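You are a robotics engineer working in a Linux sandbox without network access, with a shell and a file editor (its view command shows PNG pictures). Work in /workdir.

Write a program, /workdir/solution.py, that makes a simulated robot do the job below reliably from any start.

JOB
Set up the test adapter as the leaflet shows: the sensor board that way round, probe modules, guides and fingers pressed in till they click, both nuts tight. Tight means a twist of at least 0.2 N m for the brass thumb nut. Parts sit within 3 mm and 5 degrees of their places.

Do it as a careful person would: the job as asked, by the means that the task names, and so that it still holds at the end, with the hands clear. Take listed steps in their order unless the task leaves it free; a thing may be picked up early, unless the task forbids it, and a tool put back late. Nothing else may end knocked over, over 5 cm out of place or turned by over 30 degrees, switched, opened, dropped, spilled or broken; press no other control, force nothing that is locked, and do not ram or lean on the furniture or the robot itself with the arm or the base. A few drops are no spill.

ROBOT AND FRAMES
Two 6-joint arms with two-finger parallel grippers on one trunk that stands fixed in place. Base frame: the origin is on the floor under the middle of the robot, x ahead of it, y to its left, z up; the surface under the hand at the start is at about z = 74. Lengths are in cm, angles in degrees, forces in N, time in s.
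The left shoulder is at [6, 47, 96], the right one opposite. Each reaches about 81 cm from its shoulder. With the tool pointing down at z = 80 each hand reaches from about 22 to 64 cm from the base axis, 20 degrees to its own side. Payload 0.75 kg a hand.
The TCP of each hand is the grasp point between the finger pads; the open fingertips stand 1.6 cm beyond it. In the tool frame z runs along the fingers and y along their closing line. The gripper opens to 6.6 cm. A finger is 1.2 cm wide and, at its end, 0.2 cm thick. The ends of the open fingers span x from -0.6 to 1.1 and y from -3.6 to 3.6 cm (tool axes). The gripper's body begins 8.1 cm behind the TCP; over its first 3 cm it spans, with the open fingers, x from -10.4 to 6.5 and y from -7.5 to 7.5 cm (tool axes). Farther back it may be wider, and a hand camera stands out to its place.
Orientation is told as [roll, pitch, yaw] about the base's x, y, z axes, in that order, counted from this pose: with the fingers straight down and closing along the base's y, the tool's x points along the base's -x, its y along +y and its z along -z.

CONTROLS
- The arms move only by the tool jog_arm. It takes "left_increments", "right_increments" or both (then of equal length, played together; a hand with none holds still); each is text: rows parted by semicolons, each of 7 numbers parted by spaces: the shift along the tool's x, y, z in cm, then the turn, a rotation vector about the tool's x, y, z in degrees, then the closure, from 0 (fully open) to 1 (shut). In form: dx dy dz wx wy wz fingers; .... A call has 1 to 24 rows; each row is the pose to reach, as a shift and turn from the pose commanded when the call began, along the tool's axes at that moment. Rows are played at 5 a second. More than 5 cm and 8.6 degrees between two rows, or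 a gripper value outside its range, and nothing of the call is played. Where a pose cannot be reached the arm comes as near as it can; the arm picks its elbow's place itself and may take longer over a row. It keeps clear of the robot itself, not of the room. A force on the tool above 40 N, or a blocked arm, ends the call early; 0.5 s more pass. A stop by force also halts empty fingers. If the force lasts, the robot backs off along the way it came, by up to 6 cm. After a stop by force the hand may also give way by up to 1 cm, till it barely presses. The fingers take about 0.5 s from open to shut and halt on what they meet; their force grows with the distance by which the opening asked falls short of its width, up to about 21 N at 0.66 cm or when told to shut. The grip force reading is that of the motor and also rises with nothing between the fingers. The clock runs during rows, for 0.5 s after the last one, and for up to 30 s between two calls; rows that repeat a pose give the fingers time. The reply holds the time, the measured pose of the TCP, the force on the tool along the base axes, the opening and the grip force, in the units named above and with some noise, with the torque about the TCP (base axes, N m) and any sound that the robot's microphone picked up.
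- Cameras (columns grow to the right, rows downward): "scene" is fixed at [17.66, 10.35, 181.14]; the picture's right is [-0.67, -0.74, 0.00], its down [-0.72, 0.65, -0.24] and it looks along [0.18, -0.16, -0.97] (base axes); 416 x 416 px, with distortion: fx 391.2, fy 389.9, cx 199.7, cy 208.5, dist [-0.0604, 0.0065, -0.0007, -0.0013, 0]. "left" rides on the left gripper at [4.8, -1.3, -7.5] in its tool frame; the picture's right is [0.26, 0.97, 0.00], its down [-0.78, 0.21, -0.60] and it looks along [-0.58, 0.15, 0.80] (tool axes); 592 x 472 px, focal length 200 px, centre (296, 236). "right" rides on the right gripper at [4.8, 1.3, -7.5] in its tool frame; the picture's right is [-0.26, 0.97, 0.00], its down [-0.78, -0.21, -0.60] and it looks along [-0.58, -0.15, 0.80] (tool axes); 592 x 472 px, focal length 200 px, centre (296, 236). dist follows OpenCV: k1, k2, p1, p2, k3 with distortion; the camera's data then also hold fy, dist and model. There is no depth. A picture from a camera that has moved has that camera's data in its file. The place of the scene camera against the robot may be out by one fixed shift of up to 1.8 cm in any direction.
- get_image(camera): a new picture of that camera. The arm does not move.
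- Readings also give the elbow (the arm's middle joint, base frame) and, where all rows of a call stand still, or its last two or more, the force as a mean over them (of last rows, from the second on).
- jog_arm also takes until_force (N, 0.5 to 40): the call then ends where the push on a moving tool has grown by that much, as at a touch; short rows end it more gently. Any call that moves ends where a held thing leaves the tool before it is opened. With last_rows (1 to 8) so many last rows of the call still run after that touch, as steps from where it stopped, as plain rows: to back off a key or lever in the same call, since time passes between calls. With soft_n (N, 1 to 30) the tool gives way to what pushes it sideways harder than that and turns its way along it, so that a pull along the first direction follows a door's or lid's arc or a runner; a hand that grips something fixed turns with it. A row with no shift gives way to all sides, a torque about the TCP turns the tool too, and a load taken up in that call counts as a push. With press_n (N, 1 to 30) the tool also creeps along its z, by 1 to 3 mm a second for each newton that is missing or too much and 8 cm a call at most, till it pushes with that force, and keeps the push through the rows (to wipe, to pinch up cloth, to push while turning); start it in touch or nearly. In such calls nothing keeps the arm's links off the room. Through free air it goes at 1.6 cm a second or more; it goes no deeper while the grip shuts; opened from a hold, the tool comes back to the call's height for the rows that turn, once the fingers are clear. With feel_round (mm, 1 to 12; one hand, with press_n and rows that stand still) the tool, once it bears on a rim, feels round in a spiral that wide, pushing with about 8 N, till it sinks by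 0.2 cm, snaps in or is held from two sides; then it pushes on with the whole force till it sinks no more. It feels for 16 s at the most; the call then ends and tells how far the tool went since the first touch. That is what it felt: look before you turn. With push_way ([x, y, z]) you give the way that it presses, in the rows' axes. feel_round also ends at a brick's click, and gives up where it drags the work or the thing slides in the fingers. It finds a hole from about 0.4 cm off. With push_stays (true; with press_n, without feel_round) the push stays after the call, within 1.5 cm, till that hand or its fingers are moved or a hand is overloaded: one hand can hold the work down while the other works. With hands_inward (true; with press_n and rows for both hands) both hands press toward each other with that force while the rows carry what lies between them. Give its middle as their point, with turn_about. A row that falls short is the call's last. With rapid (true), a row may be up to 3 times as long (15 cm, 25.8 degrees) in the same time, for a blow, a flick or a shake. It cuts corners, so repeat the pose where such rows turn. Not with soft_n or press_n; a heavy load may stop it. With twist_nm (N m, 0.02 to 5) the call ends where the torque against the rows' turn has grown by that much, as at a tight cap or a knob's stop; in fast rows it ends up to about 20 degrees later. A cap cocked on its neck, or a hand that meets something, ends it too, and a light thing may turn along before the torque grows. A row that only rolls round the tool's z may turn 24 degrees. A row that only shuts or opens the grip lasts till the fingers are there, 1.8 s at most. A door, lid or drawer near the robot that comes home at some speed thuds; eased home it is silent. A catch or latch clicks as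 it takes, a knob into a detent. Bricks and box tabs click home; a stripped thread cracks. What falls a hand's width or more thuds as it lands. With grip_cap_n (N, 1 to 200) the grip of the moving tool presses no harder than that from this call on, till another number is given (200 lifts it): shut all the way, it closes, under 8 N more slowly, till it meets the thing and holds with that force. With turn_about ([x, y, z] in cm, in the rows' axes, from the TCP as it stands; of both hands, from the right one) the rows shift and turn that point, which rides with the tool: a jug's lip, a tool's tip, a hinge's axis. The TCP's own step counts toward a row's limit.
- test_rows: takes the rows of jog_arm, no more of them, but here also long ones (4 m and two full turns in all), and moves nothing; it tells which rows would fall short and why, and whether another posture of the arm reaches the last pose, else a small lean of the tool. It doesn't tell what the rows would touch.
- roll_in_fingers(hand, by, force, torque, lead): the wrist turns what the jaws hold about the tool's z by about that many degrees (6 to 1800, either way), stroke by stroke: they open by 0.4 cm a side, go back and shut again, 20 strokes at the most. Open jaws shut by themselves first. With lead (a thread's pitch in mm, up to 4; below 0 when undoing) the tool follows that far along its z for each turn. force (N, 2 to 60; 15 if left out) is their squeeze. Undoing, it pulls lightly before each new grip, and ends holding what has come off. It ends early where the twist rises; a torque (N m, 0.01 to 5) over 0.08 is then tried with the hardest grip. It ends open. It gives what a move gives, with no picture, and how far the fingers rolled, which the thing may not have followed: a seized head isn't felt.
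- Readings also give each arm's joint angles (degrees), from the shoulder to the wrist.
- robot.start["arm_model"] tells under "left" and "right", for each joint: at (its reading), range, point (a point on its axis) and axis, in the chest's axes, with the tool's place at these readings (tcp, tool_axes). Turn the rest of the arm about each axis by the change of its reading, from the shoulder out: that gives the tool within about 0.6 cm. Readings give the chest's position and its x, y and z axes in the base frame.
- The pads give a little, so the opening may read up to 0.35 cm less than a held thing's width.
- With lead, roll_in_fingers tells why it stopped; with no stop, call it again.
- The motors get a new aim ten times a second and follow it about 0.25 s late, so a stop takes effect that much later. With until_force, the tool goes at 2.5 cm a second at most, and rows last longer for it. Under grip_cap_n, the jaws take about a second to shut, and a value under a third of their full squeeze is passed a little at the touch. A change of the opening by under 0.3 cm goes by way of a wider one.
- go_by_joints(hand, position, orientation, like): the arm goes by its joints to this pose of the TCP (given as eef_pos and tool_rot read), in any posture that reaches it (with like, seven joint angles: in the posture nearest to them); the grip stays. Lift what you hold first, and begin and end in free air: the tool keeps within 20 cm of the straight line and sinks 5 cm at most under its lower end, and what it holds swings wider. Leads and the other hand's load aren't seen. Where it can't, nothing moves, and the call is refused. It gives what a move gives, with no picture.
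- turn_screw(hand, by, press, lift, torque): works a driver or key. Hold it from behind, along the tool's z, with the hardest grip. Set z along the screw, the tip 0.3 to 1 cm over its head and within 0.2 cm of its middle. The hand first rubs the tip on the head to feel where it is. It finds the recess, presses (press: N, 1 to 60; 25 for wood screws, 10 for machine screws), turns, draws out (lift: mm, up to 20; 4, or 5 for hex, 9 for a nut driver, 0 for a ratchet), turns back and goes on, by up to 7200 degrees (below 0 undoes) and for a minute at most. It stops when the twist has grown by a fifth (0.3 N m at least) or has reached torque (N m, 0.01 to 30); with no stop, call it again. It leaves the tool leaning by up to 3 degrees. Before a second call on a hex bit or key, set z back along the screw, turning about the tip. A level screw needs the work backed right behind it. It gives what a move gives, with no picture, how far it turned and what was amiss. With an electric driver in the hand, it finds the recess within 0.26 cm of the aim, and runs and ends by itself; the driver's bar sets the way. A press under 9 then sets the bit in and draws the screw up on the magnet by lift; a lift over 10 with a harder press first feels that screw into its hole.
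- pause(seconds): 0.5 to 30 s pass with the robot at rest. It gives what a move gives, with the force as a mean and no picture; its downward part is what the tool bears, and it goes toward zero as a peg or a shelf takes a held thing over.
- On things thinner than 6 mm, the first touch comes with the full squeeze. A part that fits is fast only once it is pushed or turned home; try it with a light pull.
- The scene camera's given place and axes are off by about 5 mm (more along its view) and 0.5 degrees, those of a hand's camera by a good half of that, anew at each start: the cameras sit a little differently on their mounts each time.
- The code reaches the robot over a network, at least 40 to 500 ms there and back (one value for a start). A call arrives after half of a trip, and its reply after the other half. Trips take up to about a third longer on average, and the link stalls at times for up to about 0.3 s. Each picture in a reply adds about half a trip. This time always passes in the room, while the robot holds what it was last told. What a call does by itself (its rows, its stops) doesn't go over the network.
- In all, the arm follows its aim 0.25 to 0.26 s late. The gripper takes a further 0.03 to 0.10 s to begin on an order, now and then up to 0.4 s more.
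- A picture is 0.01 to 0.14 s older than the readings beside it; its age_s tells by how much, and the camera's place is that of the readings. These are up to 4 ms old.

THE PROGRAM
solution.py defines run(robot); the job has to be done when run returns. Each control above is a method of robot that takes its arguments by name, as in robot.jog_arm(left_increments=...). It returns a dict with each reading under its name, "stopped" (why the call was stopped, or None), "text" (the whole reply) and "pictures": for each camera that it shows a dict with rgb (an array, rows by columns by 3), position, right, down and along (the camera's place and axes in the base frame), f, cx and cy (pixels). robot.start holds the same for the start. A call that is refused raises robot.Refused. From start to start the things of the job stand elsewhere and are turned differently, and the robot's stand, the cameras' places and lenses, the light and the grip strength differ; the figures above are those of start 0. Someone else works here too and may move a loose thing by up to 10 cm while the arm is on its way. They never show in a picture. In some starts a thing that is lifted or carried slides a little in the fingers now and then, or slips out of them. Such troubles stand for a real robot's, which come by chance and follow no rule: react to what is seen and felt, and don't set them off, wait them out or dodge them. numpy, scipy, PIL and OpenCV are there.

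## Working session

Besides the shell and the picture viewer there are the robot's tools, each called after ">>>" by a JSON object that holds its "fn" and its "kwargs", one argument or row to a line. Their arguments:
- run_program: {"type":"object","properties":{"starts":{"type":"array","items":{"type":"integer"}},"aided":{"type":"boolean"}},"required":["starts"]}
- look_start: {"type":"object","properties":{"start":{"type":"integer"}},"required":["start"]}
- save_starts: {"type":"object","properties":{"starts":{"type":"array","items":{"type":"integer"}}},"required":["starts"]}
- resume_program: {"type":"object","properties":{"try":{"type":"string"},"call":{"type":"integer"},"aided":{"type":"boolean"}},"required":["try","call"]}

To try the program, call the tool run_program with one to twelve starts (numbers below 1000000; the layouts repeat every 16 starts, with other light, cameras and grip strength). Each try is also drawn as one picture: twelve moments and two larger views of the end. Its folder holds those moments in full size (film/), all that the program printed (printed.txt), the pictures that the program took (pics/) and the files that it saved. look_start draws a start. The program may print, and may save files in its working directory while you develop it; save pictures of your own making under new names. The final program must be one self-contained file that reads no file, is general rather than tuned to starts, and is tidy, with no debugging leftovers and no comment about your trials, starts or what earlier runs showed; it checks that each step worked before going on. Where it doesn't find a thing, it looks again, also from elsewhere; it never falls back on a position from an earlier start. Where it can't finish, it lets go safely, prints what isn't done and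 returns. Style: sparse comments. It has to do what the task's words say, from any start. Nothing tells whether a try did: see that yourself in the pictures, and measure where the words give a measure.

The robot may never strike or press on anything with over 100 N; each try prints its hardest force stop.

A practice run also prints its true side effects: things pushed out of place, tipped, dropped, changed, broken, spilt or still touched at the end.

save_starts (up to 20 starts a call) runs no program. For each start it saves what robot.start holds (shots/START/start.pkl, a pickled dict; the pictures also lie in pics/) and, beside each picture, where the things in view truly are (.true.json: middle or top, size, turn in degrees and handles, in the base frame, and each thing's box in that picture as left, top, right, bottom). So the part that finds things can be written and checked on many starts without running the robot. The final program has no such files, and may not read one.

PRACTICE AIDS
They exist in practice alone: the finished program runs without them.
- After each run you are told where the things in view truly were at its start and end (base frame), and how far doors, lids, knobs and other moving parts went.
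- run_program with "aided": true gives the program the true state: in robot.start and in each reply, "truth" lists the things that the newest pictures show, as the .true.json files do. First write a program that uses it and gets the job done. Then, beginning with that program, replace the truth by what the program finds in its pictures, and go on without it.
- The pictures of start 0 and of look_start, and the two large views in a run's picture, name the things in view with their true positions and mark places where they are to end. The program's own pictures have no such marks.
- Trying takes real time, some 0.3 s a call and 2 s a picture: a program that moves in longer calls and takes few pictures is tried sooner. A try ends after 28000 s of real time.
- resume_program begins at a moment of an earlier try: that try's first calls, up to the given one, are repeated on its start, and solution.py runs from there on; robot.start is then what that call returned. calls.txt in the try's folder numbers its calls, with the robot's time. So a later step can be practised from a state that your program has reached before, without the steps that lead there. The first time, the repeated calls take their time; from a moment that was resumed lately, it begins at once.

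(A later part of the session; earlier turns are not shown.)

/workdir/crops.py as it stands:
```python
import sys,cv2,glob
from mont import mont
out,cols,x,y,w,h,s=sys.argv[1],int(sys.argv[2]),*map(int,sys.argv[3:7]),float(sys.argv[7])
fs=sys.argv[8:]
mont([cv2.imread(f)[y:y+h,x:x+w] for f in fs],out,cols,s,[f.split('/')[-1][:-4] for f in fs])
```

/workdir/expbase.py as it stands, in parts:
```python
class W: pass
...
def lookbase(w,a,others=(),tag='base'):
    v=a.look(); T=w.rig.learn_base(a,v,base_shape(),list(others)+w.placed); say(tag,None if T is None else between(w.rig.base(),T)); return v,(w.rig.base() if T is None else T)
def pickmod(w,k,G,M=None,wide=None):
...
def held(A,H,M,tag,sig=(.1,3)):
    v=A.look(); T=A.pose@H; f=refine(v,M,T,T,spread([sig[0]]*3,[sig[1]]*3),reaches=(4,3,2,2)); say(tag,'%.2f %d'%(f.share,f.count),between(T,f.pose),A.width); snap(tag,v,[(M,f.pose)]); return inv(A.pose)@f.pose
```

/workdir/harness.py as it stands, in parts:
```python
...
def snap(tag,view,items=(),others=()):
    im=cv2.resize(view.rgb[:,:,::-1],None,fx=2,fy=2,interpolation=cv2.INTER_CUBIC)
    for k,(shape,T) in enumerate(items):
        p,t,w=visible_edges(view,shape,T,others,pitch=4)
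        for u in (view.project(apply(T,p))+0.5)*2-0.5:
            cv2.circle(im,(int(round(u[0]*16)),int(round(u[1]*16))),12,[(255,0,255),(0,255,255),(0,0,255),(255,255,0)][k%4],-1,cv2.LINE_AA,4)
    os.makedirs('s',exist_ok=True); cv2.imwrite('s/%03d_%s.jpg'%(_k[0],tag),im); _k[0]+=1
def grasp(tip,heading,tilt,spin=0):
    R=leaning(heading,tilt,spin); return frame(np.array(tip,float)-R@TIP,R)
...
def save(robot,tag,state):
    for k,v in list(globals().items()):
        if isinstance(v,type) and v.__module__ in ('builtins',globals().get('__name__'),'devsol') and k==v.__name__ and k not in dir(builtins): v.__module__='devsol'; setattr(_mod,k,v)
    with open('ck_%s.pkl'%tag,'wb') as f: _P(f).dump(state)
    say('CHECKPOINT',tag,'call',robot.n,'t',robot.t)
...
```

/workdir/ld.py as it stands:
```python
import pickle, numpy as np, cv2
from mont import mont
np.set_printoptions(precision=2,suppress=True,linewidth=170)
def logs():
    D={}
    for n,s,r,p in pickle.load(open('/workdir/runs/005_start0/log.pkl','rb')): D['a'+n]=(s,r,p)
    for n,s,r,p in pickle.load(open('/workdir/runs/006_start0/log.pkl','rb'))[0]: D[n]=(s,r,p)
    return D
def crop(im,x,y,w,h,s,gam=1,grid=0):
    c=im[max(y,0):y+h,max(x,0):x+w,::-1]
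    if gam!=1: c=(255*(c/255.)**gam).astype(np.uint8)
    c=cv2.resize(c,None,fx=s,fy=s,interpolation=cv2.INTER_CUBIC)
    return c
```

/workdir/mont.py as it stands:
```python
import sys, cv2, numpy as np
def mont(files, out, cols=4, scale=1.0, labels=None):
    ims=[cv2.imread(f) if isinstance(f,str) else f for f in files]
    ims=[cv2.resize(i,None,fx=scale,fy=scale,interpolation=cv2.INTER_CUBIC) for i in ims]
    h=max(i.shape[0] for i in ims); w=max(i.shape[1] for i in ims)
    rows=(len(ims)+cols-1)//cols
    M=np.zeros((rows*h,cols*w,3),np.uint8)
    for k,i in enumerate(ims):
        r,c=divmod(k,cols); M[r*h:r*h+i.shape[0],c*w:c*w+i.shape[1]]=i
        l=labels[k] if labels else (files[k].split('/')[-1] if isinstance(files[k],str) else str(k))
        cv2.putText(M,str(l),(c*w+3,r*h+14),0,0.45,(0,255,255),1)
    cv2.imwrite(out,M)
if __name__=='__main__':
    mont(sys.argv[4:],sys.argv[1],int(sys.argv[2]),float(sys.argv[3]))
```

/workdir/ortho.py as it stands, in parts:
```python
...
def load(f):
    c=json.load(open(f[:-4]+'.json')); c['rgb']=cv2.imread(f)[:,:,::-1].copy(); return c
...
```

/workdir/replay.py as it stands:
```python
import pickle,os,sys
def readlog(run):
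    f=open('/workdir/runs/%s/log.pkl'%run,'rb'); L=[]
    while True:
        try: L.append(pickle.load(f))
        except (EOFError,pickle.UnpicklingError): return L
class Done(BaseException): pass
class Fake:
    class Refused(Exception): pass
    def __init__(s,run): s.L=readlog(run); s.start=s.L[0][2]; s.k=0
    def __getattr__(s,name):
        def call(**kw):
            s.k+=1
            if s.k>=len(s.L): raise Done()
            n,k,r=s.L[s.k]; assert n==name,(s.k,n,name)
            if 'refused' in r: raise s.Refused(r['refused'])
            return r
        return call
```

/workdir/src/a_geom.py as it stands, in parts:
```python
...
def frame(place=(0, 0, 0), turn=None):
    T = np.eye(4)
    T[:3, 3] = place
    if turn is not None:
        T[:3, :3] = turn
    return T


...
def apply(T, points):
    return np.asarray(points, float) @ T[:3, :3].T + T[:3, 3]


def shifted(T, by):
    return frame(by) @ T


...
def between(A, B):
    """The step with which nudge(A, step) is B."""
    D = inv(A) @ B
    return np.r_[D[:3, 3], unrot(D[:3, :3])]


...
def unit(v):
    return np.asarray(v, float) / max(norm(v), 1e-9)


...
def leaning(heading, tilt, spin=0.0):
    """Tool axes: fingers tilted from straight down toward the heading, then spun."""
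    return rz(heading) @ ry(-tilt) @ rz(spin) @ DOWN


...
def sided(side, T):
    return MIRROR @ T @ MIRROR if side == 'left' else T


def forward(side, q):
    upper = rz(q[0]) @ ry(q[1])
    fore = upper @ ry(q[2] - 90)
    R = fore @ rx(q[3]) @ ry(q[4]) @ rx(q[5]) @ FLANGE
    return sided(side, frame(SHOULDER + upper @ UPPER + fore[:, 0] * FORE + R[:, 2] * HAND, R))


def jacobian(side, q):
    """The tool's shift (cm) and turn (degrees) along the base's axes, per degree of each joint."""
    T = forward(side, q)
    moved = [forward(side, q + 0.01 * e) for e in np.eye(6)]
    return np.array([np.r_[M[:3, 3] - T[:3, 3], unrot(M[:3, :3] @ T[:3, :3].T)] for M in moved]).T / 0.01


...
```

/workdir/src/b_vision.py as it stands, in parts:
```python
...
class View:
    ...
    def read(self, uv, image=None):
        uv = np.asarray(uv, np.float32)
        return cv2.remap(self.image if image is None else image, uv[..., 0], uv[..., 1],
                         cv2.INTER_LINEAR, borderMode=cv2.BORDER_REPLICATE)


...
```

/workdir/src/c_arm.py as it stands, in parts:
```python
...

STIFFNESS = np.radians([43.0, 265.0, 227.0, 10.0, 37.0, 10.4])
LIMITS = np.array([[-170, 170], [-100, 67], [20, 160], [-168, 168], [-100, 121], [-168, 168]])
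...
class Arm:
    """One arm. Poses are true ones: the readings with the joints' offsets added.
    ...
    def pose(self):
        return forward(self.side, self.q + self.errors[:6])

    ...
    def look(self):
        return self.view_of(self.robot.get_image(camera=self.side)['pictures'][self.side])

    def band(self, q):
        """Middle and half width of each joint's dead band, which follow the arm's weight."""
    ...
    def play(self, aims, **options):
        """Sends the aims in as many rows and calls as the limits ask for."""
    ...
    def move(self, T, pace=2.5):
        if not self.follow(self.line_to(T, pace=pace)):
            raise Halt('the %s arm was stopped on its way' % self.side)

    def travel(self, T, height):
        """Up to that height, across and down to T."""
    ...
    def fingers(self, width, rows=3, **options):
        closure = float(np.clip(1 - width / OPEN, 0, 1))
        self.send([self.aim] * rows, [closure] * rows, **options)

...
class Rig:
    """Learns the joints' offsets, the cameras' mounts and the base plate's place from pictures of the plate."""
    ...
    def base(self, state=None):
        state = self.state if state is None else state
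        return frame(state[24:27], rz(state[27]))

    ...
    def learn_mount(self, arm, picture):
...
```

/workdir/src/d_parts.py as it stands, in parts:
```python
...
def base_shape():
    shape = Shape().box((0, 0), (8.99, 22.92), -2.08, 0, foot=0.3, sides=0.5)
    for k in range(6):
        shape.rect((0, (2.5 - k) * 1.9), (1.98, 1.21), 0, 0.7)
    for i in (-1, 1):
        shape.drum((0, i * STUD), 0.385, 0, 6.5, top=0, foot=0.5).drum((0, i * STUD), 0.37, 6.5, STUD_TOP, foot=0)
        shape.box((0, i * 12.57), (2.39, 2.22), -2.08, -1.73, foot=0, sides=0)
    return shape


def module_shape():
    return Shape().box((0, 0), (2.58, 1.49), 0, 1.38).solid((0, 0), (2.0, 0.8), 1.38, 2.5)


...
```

```bash
cd /workdir; cat > t1.py <<'E'
from dev import *
from scipy.optimize import least_squares
D=pickle.load(open('runs/017_start0/k.pkl','rb'))
h=np.array([.1,.5,.4,.4,.45,.3]); S=[]
for f,aim,q,err,F,M,tip in D:
    J=jacobian('right',q+err[:6]); T=forward('right',q+err[:6]); r=tip-T[:3,3]
    B=(np.degrees(J[:3].T)+J[3:].T@np.cross(r,np.eye(3)).T)/100
    S.append((aim-q,B,F,f,J))
def res(p,show=False):
    K=np.radians(np.exp(p[:6])); out=[]
    for i,(e,B,Fr,f,J) in enumerate(S):
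        e0=p[6:12] if i<23 else p[12:18]; A=B/K[:,None]/h[:,None]; b=(e-e0)/h
        F=np.linalg.lstsq(A,b,rcond=None)[0]; out.append(A@F-b)
        t=unit(np.cross(UP,D[i][6]-SHOULDER)); u=np.cross(t,UP)
        out.append([(-F@t-Fr@t)/.6,(-F[2]-Fr[2]+p[18])/4])
        if f==(0,0,0): out.append([(F[2]+1.5)/2,F@u/2])
        if show: print(f,'F',np.array([F@u,F@t,F[2]]),'res',(A@F-b)*h,'read',-np.array([Fr@u,Fr@t,Fr[2]]))
    return np.r_[np.concatenate(out),(p[5]-np.log(15))/.5,p[6],p[12],(p[7:9]-p[13:15])/.2,p[[9,10,11,15,16,17]]/.5]
p=np.r_[np.log([80,265,227,30,37,15]),0,-1,-.4,0,0,0,0,-1,-.4,0,0,0,4]
r=least_squares(res,p); print(np.exp(r.x[:6]),r.x[6:]); print(np.sqrt(np.diag(np.linalg.inv(r.jac.T@r.jac)))[:6]); res(r.x,True)
E
python3 t1.py | tr -s ' '
```

```text
[ 74.25 255.61 213.83 48.06 87.89 7.51] [-0.01 -0.38 -0.53 0.04 -0.52 0.03 -0.05 -0.48 -0.46 -0.44 -0.47 0.13 6.67]
[0.03 0.08 0.12 0.09 0.17 0.23]
(0, 0, 0) F [-0.89 0.15 0.05] res [-0. -0.23 0.42 -0.42 -0.39 0.61] read [12.5 0.07 -7.22]
(4, 0, 0) F [-4.18 0.23 -2.3 ] res [-0. -0.28 0.49 -0.11 -0.4 0.17] read [ 6.53 0.43 -9.01]
(8, 0, 0) F [-7.73 0.35 -4.57] res [-0. -0.37 0.65 0.38 -0.47 -0.21] read [ 0.94 -0.09 -12.38]
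(12, 0, 0) F [-7.66 0.31 -9.04] res [-0. -0.18 0.31 0.19 -0.23 -0.07] read [ -2.05 0.26 -15.18]
(16, 0, 0) F [ -9.95 0.24 -12. ] res [-0. -0.2 0.35 -0.06 -0.28 0.18] read [ -7.68 0.31 -18.1 ]
(20, 0, 0) F [-11.45 0.39 -15.48] res [ 0. -0.14 0.22 0.41 -0.13 -0.5 ] read [ -7.49 0.08 -20.74]
(20, 3, 0) F [ -3.52 0.27 -18. ] res [ 0. 0.08 -0.14 0.02 0.12 -0.14] read [ -0.38 0.6 -21.23]
(20, 6, 0) F [ 2.26 0.22 -19.12] res [ 0. 0.13 -0.24 -0.19 0.18 -0.05] read [ -2.59 0.52 -24.06]
(20, 0, 0) F [-10.15 0.24 -16.31] res [-0. -0.04 0.07 -0.11 -0.06 0.18] read [ -8.22 0.38 -21.76]
(20, -3, 0) F [-15.7 0.27 -15.22] res [-0. -0.1 0.18 -0.03 -0.14 0.14] read [-15.56 0.53 -21.36]
(20, -6, 0) F [-16.48 0.36 -16.91] res [-0. -0. 0.01 0.21 0. -0.12] read [-15.98 0.22 -23.49]
(20, 0, 0) F [ -1.69 0.38 -21.23] res [-0. 0.28 -0.46 0.22 0.37 -0.28] read [ -7.98 0.45 -25.61]
(20, 0, 2) F [ -3.28 3.94 -19.96] res [ 0. 0.06 -0.12 -0.32 0.07 0.21] read [ -7.18 4.09 -27.06]
(20, 0, 4) F [ -2.57 7.69 -20.21] res [ 0. 0.04 -0.1 -0.08 0.07 -0.31] read [ 1.62 7.66 -26.2 ]
(20, 0, 0) F [ -3.14 0.37 -20.22] res [-0.01 0.09 -0.12 0.23 0.1 0.14] read [ -5.43 0.22 -26.93]
(20, 0, -2) F [ -3.85 -3.3 -19.9 ] res [-0.01 0.14 -0.18 0.32 0.14 0.25] read [ -6.74 -3.45 -26.3 ]
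(20, 0, -4) F [ -3.49 -7.12 -20.06] res [-0. 0.15 -0.24 0. 0.16 0.17] read [ -2.46 -7.1 -26.71]
(20, 0, 0) F [ -5.21 0.11 -18.7 ] res [ 0.01 -0.03 0. -0.72 -0.03 0.06] read [-10.7 0.64 -27.61]
(16, 0, 0) F [ -1.32 0.42 -16.89] res [ 0. 0.14 -0.26 0.35 0.25 -0.73] read [ 2.11 0.21 -22.69]
(12, 0, 0) F [ 0.86 0.22 -13.71] res [ 0. 0.09 -0.16 -0.32 0.1 0.21] read [ 0.58 -0.07 -22.14]
(8, 0, 0) F [ 3.08 0.35 -10.78] res [-0. 0.12 -0.2 0.13 0.17 -0.15] read [ 6.4 0.44 -19.11]
(4, 0, 0) F [ 3.68 0.3 -6.78] res [ 0. 0.05 -0.09 -0.1 0.06 0.07] read [ 7.72 0.12 -16.84]
(0, 0, 0) F [ 2.25 0.25 -2.03] res [-0. 0.14 -0.23 -0.01 0.16 0.11] read [12.45 0.17 -6.95]
(0, 0, 0) F [ 2.53 0.04 -2.82] res [ 0. 0.23 -0.21 0.01 0.02 -0.14] read [13.99 1.76 -7.84]
(4, 0, 0) F [-1.49 0.41 -7. ] res [ 0.01 0.37 0.17 -0.52 0.1 -0.05] read [ 4.99 0.64 -13.14]
(8, 0, 0) F [ -3.8 0.99 -10.32] res [ 0.01 0.25 0.22 -0.49 0.12 0.05] read [ -1.38 1.06 -15.13]
(12, 0, 0) F [ -4.41 1.75 -14.27] res [ 0.01 0.15 0.19 -0.32 -0.1 -0.14] read [ -5.79 1.25 -19.4 ]
(16, 0, 0) F [ -6.4 2.28 -18.5 ] res [ 0.01 0.2 0.33 -0.55 -0.07 -0.09] read [ -5.03 2.58 -24.19]
(20, 0, 0) F [ -5.21 2.96 -23.74] res [ 0.01 0.3 0.08 -0.38 -0.16 -0.28] read [ -3.87 3.29 -30.42]
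(20, 3, 0) F [ -0.56 3.08 -21.28] res [-0.01 -0.14 -0.3 0.54 -0.13 -0.13] read [ -7.55 1.05 -30.72]
(20, 6, 0) F [ 1.75 2.76 -20.13] res [-0.01 -0.25 -0.22 0.45 0.24 0.32] read [ 4.62 1.79 -30.07]
(20, 0, 0) F [ -7.09 2.88 -23.19] res [ 0.01 0.29 0.31 -0.64 -0.08 -0.15] read [ -7.06 2.83 -31. ]
(20, -3, 0) F [-11.43 3.29 -22.28] res [ 0.01 0.23 0.04 -0.28 -0.12 -0.21] read [-10.97 4. -29.29]
(20, -6, 0) F [-16.94 3.66 -20.91] res [ 0. 0.09 -0.03 -0.05 -0.12 -0.16] read [-19.76 4.29 -27. ]
(20, 0, 0) F [ -7.14 3.23 -19.97] res [-0.01 -0.22 -0.29 0.52 0.23 0.28] read [-11.28 2.65 -27.28]
(20, 0, 2) F [ -5.35 6.81 -22.65] res [-0. 0.06 -0.17 0.06 0.28 0.21] read [ 0.54 7.8 -30.75]
(20, 0, 4) F [ -3.08 10.61 -24.56] res [ 0. 0.15 -0.11 -0.07 0.06 -0.04] read [ -2.49 10.83 -33.69]
(20, 0, 0) F [ -7.67 3.37 -19.4 ] res [-0.01 -0.45 0.09 0.46 -0.15 0.09] read [-15.83 1.77 -27.35]
(20, 0, -2) F [ -9.63 -0.47 -17.85] res [-0.01 -0.47 0.02 0.5 -0. 0.23] read [ -2.6 1.33 -24.93]
(20, 0, -4) F [ -9.98 -4.39 -17.97] res [-0.01 -0.36 0.18 0.21 -0.09 0.13] read [-10.6 -4.79 -24.26]
(20, 0, 0) F [ -7.26 2.86 -22.39] res [ 0.01 0.08 0.35 -0.5 0.05 0.09] read [-10.24 2.68 -27.48]
(16, 0, 0) F [ -7.26 2.61 -15. ] res [-0.01 -0.32 -0.1 0.42 0.13 0.28] read [ -2.8 2.61 -23.16]
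(12, 0, 0) F [ -3.37 1.91 -12.81] res [-0.01 -0.11 -0.25 0.37 0.05 0.05] read [ 1.26 1.61 -21.62]
(8, 0, 0) F [ -0.65 1.17 -10.29] res [-0. 0.14 -0.33 0.17 0.1 -0.05] read [ 4.39 1.02 -16.97]
(4, 0, 0) F [ 2.34 0.7 -6.58] res [-0. 0.14 -0.47 0.37 -0.07 -0.26] read [ 8.65 0.77 -13.05]
(0, 0, 0) F [-1.92 0.2 -0.56] res [ 0. 0.05 0.05 -0.08 -0.05 -0.06] read [-0.65 -0.1 -3.41]
```

```bash
cd /workdir
python3 - <<'E'
import re
s=open('src/c_arm.py').read()
s=s.replace("[43.0, 265.0, 227.0, 10.0, 37.0, 10.4]","[77.0, 260.0, 220.0, 48.0, 80.0, 12.0]")
open('src/c_arm.py','w').write(s)
s=open('src/d_parts.py').read()
s=s.replace("(8.99, 22.92), -2.08, 0, foot=0.3, sides=0.5)","(8.99, 22.92), -2.3, 0, foot=0, sides=0.4)").replace("(2.39, 2.22), -2.08,","(2.39, 2.22), -2.3,")
open('src/d_parts.py','w').write(s)
E
cat >> expbase.py <<'E'
def calibrate(robot):
    w=W(); L,A=w.L,w.A=Arm(robot,'left'),Arm(robot,'right'); rig=w.rig=Rig([L,A],frame((58.5,-4.4,76.3)))
    for a in (L,A): rig.learn_mount(a,robot.start['pictures'][a.side])
    w.placed=[]
    for P in (frame((52,6,92),leaning(-30,15)),frame((54,0,90),leaning(0,35)),frame((57,8,88),leaning(-80,30))):
        L.travel(P,92); lookbase(w,L)
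    L.travel(frame((33,25,98),leaning(-30,10)),100)
    for P in (frame((52,-14,92),leaning(30,15)),frame((54,-8,90),leaning(0,35)),frame((57,-16,88),leaning(80,30))):
        A.travel(P,92); lookbase(w,A)
    say(rig.state)
    w.tray=frame((47.5,-26.3,74),rz(-16.5)); w.have=list(range(8))
    save(robot,'calib',w); return w
def radial(A): return unit(np.r_[A.pose[:2,3]-sided(A.side,frame(SHOULDER))[:2,3],0])
def ramp(A,aim,n=3): return A.play([A.aim+(aim-A.aim)*k/n for k in range(1,n+1)])
def relax(A): ramp(A,A.q+A.band(A.q)[0],2); A.lean[:]=0
LOW=np.array([1.0,0,1.68])
def toppress(w,A,at,head,tilt,top=20):
    R=leaning(head,tilt); P=frame(at-R@LOW,R); A.fingers(0,2)
    A.travel(shifted(P,(0,0,2.5)),at[2]+5)
    def st(): return '%s %4.1f'%(apply(A.pose,LOW)-at,A.reply[A.side+'_ft_force'][2])
    A.move(shifted(P,(0,0,-.3)),pace=.8); say('touch',st(),A.q); snap('touch',A.look())
    if A.reply[A.side+'_ft_force'][2]<5: A.move(shifted(P,(0,0,-1.4)),pace=.6); say('touch2',st()); snap('touch',A.look())
    a0=A.aim.copy()
    for F in np.arange(2,top,2):
        ramp(A,a0+A.load(-F*UP,at),2); say(F,st())
        if 'snap' in A.reply['text']: break
    ramp(A,a0); A.move(shifted(P,(0,0,3)))
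E
cat > exp.py <<'E'
def run(robot):
    robot=Spy(robot); w=calibrate(robot); A=w.A; M=module_shape()
    for slot,k,G,inhand in ((3,4,grasp((0.0,0,0.9),0,39),1),(5,2,grasp((0.0,0,0.9),0,28),0),(0,0,grasp((0.05,0.08,0.8),60,44),1)):
        say('== slot',slot)
        H=pickmod(w,k,G); held(A,H,M,'lifted'); S=frame((0,(2.5-slot)*1.9,0))
        A.travel(shifted(w.rig.base()@S@inv(H),(0,0,2.4)),88)
        v,T=lookbase(w,A,[(M,A.pose@H)]); seat=T@S; H=held(A,H,M,'hover'); goal=seat@inv(H); u=radial(A)
        def off(): return apply(inv(seat),apply(A.pose@H,(0,0,-.7)))+[0,0,.7]
        def st(): return '%s %4.1f %s'%(off(),A.reply['right_ft_force'][2],between(seat,A.pose@H)[3:])
        A.move(shifted(goal,(0,0,.45)),pace=.8); say('land',st()); a0=A.aim.copy(); q0=A.q.copy()
        for F,r in ((3,0),(4,-2.5),(4,2.5),(5,-4),(5,4)):
            ramp(A,a0+A.load(-F*UP+r*u,seat[:3,3])); say((F,r),st())
            if off()[2]<.47: break
        a0=a0+A.q-q0
        if inhand:
            for F in np.arange(4,22,2):
                ramp(A,a0+A.load(-F*UP,seat[:3,3]),2); say(F,st())
                if 'snap' in A.reply['text']: break
        held(A,H,M,'after'); relax(A)
        A.fingers(A.width+.7,3); A.move(shifted(A.pose,(0,0,1.5)-2*A.pose[:3,2])); snap('end',A.look(),[(M,seat)])
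        if not inhand: toppress(w,A,apply(seat,(0,0,2.9)),36,25); snap('end',A.look(),[(M,seat)])
        w.placed.append((M,seat)); save(robot,'m%d'%slot,w)
E
```

```text
(no output)
```

>>> {"fn": "run_program", "kwargs": {
  "starts": [0]
}}

```text
start 0: the program ran to its end; ended at 157 s after 117 calls; force stops 0; side effects: none; picture: runs/018_start0/film.png
truly, at the start (base frame, cm): white board carrier middle [38.7, 26.1, 75.8], turned -106.0 degrees; green sensor board middle [47.1, 23.7, 76.0], turned -106.0 degrees; brown bridge bar middle [54.7, 21.5, 75.7], turned -106.0 degrees; short black sleeve middle [43.7, -11.7, 74.9], turned -129.0 degrees; tall silver sleeve middle [43.5, -0.1, 75.5], turned -101.0 degrees; short black sleeve middle [50.0, 2.5, 74.9], turned -61.0 degrees; tall silver sleeve middle [39.8, -7.6, 75.5], turned -73.0 degrees; red probe module middle [46.1, -18.8, 76.1], turned -107.0 degrees; blue probe module middle [43.3, -28.0, 76.1], turned -107.0 degrees; yellow probe module middle [51.6, -20.5, 76.1], turned -107.0 degrees; yellow probe module middle [50.2, -25.1, 76.1], turned -107.0 degrees; red probe module middle [44.7, -23.4, 76.1], turned -107.0 degrees; blue probe module middle [41.9, -32.6, 76.1], turned -107.0 degrees; black board guide middle [48.9, -29.7, 75.7], turned -107.0 degrees; brass thumb nut middle [62.6, -40.3, 74.7], turned -94.0 degrees; black board guide middle [47.5, -34.3, 75.7], turned -107.0 degrees
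truly, at the end (base frame, cm): white board carrier middle [38.7, 26.1, 75.8], turned -106.0 degrees; green sensor board middle [47.1, 23.7, 76.0], turned -106.0 degrees; brown bridge bar middle [54.7, 21.5, 75.7], turned -106.0 degrees; short black sleeve middle [43.7, -11.7, 74.9], turned -129.0 degrees; tall silver sleeve middle [43.5, -0.1, 75.5], turned -101.0 degrees; short black sleeve middle [50.0, 2.5, 74.9], turned -61.0 degrees; tall silver sleeve middle [39.8, -7.6, 75.5], turned -73.0 degrees; red probe module middle [58.5, 0.6, 77.2], turned -90.0 degrees; blue probe module middle [58.5, -8.9, 77.1], turned -90.0 degrees; yellow probe module middle [58.4, -5.2, 77.2], turned -90.0 degrees; red probe module middle [44.8, -23.4, 76.1], turned -107.0 degrees; blue probe module middle [42.0, -32.6, 76.1], turned -107.0 degrees; brass thumb nut middle [62.6, -40.3, 74.7], turned -94.0 degrees; brass thumb nut middle [70.1, -35.4, 74.7], turned -105.0 degrees; white pressure finger middle [64.0, -22.1, 77.1], turned -105.0 degrees; white pressure finger middle [62.8, -26.5, 77.1], turned -105.0 degrees
```

```bash
cd /workdir; cat $(ls -d runs/*/ | tail -1)out.txt | tr -s ' '
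```

```text
base [ 0.01 -0. -0.02 -0.03 -0.14 -0.01]
base [ 0.04 -0.01 0.01 -0.08 -0.02 -0.05]
base [ 0. -0.02 -0.02 -0.03 0.01 0.04]
base [ 0.01 0.01 -0.02 -0.1 0.09 -0.02]
base [ 0.06 -0. -0.01 -0.05 -0.13 -0.07]
base [ 0.02 0.06 -0.03 0. -0.19 0.07]
[-0.87 -0.11 -0.26 1.47 0.06 -2.57 0.01 -0.08 -0.07 0.02 0.02 0.19 -0.31 -0.49 0.2 1.83 -2.48 4.22 -0.19 0.02 0.41 0.11 -0.01 0.08 59.09 -3.92 76.29 0.47]
CHECKPOINT calib call 17 t 37.4
== slot 3
tray 0.76 [ 0.1 -0.08 0.15 -0.13 0.14 0.15]
move [ 0.05 0.02 -0.02 -0.2 -0.1 -0.19] [ 42.5 41.58 94.21 -61.39 40.6 100.74]
tray 0.66 [-0.03 0.04 0.04 -0.01 0.11 -0.1 ]
grip 1.42 21.0 [-0.01 0.06 0.01 -0.11 0.09 -0.35]
lifted 0.57 15 [ 0.02 -0.04 0.04 0.26 -0.27 -0.15] 1.42
base [ 0.07 0.01 0.02 -0.02 -0.03 -0.06]
hover 0.81 19 [ 0.02 -0.03 0.03 -0.37 1.16 0.42] 1.42
land [-0.15 0.24 0.73] 6.1 [-0.11 -0.28 0.29]
(3, 0) [-0.05 0.24 0.72] 9.1 [ 0.08 -0.43 0.31]
(4, -2.5) [-0.08 0.19 0.71] 10.8 [ 0.21 -0.26 -0.02]
(4, 2.5) [-0.08 0.21 0.72] 9.8 [ 0.12 -0.22 0.19]
(5, -4) [-0.05 0.17 0.71] 12.6 [ 0.19 -0.28 0.13]
(5, 4) [-0.05 0.19 0.7 ] 10.8 [ 0.19 -0.21 0.06]
4 [-0.01 0.21 0.71] 11.1 [ 0.29 -0.27 0.06]
6 [0.01 0.2 0.71] 12.9 [ 0.5 -0.33 -0.21]
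8 [0.05 0.19 0.73] 16.7 [ 0.57 -0.29 -0.14]
10 [0.05 0.19 0.73] 18.5 [ 0.65 -0.26 -0.2 ]
12 [0.05 0.16 0.73] 18.9 [ 0.66 -0.24 -0.26]
14 [0.05 0.14 0.73] 22.0 [ 0.68 -0.23 -0.35]
16 [0.04 0.12 0.67] 23.6 [ 0.76 -0.14 -0.37]
18 [0.04 0.09 0.51] 24.3 [ 0.96 -0.02 -0.32]
 << 45 jog_arm None heard: snap
20 [-0.16 -0.06 -0.19] 22.0 [ 0.59 0.58 -0.36]
after 0.39 10 [-0.01 -0.04 -0.01 -0.03 -0.34 -0.46] 1.42
CHECKPOINT m3 call 50 t 79.7
== slot 5
tray 0.72 [-0.01 0.04 -0.14 0.06 -0.16 -0.04]
move [-0.05 -0.03 -0.03 0.11 -0.12 0.08] [ 37.92 27.51 117.67 -54.76 31.05 95.86]
tray 0.61 [ 0.03 0.02 0.02 0.12 -0.07 0.05]
grip 1.42 21.1 [-0.06 -0.06 -0.03 0.24 -0.09 -0.16]
lifted 0.88 22 [ 0.07 0.01 0.02 -1.27 -1.23 -0.47] 1.41
base [ 0.03 0.02 0.02 -0.02 0.05 -0.03]
hover 0.58 16 [-0.01 0.03 -0.02 -1.18 -0.56 -0.93] 1.39
land [-0.12 -0.05 0.87] 9.6 [-0.29 -0.07 -0.23]
(3, 0) [ 0.09 -0.1 0.69] 9.9 [-0.02 -0.17 0.17]
(4, -2.5) [ 0.09 -0.12 0.65] 11.0 [ 0.07 -0.13 -0.19]
(4, 2.5) [ 0.1 -0.09 0.64] 11.6 [-0.02 -0.03 -0. ]
(5, -4) [ 0.01 -0.14 0.4 ] 9.6 [-0.06 0.11 -0.04]
after 0.75 20 [-0.05 -0.01 -0.03 -0.06 1.37 -0.55] 1.39
touch [ 0.01 0.06 -0.31] 4.6 [36.1 57.98 47.99 -1.71 51.76 -4.22]
touch2 [ 0.19 0.2 -0.36] 11.2
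2 [ 0.22 0.24 -0.38] 14.9
4 [ 0.18 0.23 -0.38] 14.9
6 [ 0.12 0.31 -0.42] 17.8
8 [-0.02 0.43 -0.44] 20.5
10 [-0.01 0.4 -0.43] 21.0
12 [-0. 0.38 -0.44] 25.5
14 [-0.01 0.39 -0.45] 27.8
16 [-0.01 0.35 -0.45] 29.5
18 [ 0.03 0.27 -0.45] 31.1
CHECKPOINT m5 call 90 t 125.8
== slot 0
tray 0.77 [ 0.03 0.06 -0.07 -0.08 -0.05 0.26]
move [-0.11 -0.02 -0.07 -0.04 0.31 -0.08] [ 31.39 32.69 119.29 -32.16 -14.92 15.56]
tray 0.61 [ 0.1 0.02 0.04 0.16 -0.26 -0.1 ]
grip 2.87 20.7 [-0.09 -0.09 -0.02 -0.15 -0.11 -0.16]
lifted 0.77 29 [ 0.02 0.06 0.03 0.26 -0.03 -0.05] 2.87
base [ 0.06 0.05 0.01 -0.04 -0. -0.03]
hover 0.74 28 [ 0.02 0.03 0.04 -0.45 0.01 -0.09] 2.87
land [ 0.11 -0.01 0.6 ] 3.9 [0.1 0.1 0.07]
(3, 0) [0.18 0.08 0.59] 8.4 [ 0.43 -0.33 0.1 ]
(4, -2.5) [0.14 0.08 0.59] 7.8 [ 0.24 -0.02 0.08]
(4, 2.5) [0.13 0.09 0.53] 6.9 [ 0.17 -0.13 0.07]
(5, -4) [0.05 0.09 0.4 ] 9.5 [0.2 0.06 0.06]
4 [0.05 0.09 0.37] 10.0 [0.2 0.13 0.19]
6 [0.08 0.12 0.34] 11.6 [ 0.22 -0.02 0.07]
8 [0.09 0.14 0.3 ] 12.0 [ 0.26 -0.22 0.01]
 << 112 jog_arm None heard: snap
10 [0.04 0.09 0.09] 12.3 [ 0.17 -0.12 0.15]
after 0.70 26 [ 0.01 0.04 0.06 -1.11 1.43 -0.55] 2.91
CHECKPOINT m0 call 117 t 157.0
```

```bash
cd /workdir; python3 - <<'E'
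from replay import readlog
L=readlog('018_start0')
for i,(n,k,r) in enumerate(L):
    if 'heard' in r['text'] or 'heard' in r: print(i,n,r.get('t'),r.get('heard'))
print([ (i,n,r['text']) for i,(n,k,r) in enumerate(L) if n=='get_image'][-3])
E
python3 crops.py v/a.png 6 420 260 340 300 0.9 runs/018_start0/s/*.jpg
```

```text
45 jog_arm 75.7 snap
112 jog_arm 153.2 snap
(103, 'get_image', 'taken')
```

View /workdir/v/a.png

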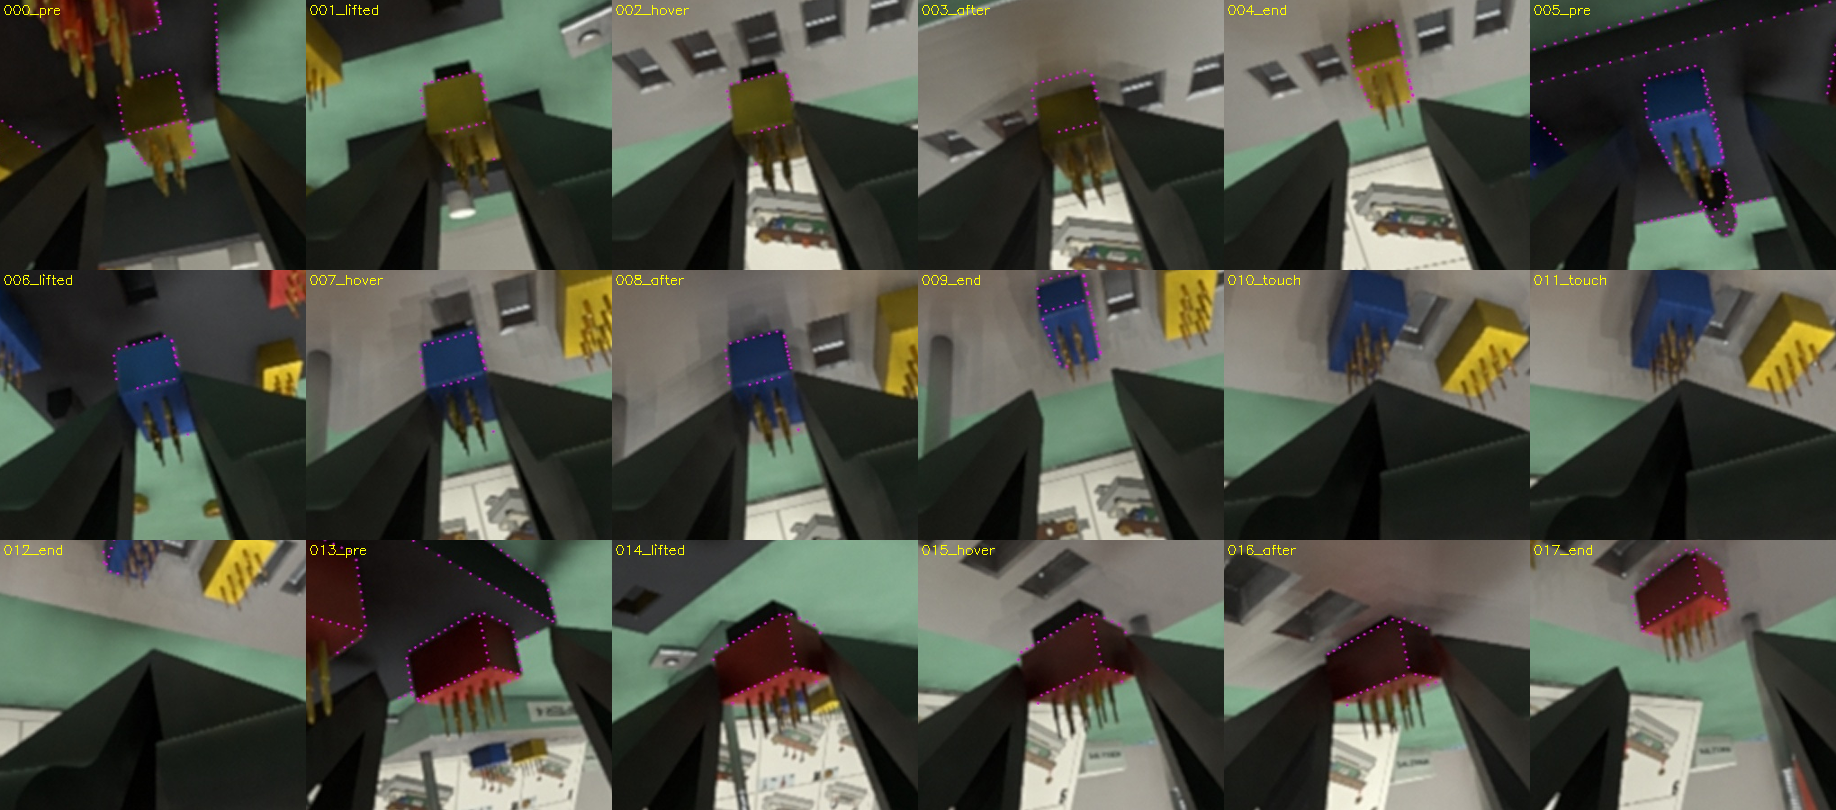

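```bash
cd /workdir; ls; wc -l src/*.py *.py
```

```text
calib.py
crops.py
dev.py
exp.py
exp_mod1.py
expbase.py
fric.pkl
harness.py
kdata.pkl
kin.py
ld.py
mont.py
ortho.py
pics
probe_lib.py
replay.py
rig0.pkl
runs
shots
solution.py
src
start0
t1.py
t10.py
t11.py
t12.py
t2.py
t3.py
t4.py
t5.py
t6.py
t7.py
t8.py
t9.py
v
  137 src/a_geom.py
  292 src/b_vision.py
  316 src/c_arm.py
   67 src/d_parts.py
   59 calib.py
    5 crops.py
   22 dev.py
   22 exp.py
   56 exp_mod1.py
   48 expbase.py
   47 harness.py
   23 kin.py
   13 ld.py
   14 mont.py
   15 ortho.py
   23 probe_lib.py
   18 replay.py
    1 solution.py
   20 t1.py
   16 t10.py
   33 t11.py
   38 t12.py
   19 t2.py
   33 t3.py
   30 t4.py
   17 t5.py
    7 t6.py
   39 t7.py
   29 t8.py
   32 t9.py
 1491 total
```

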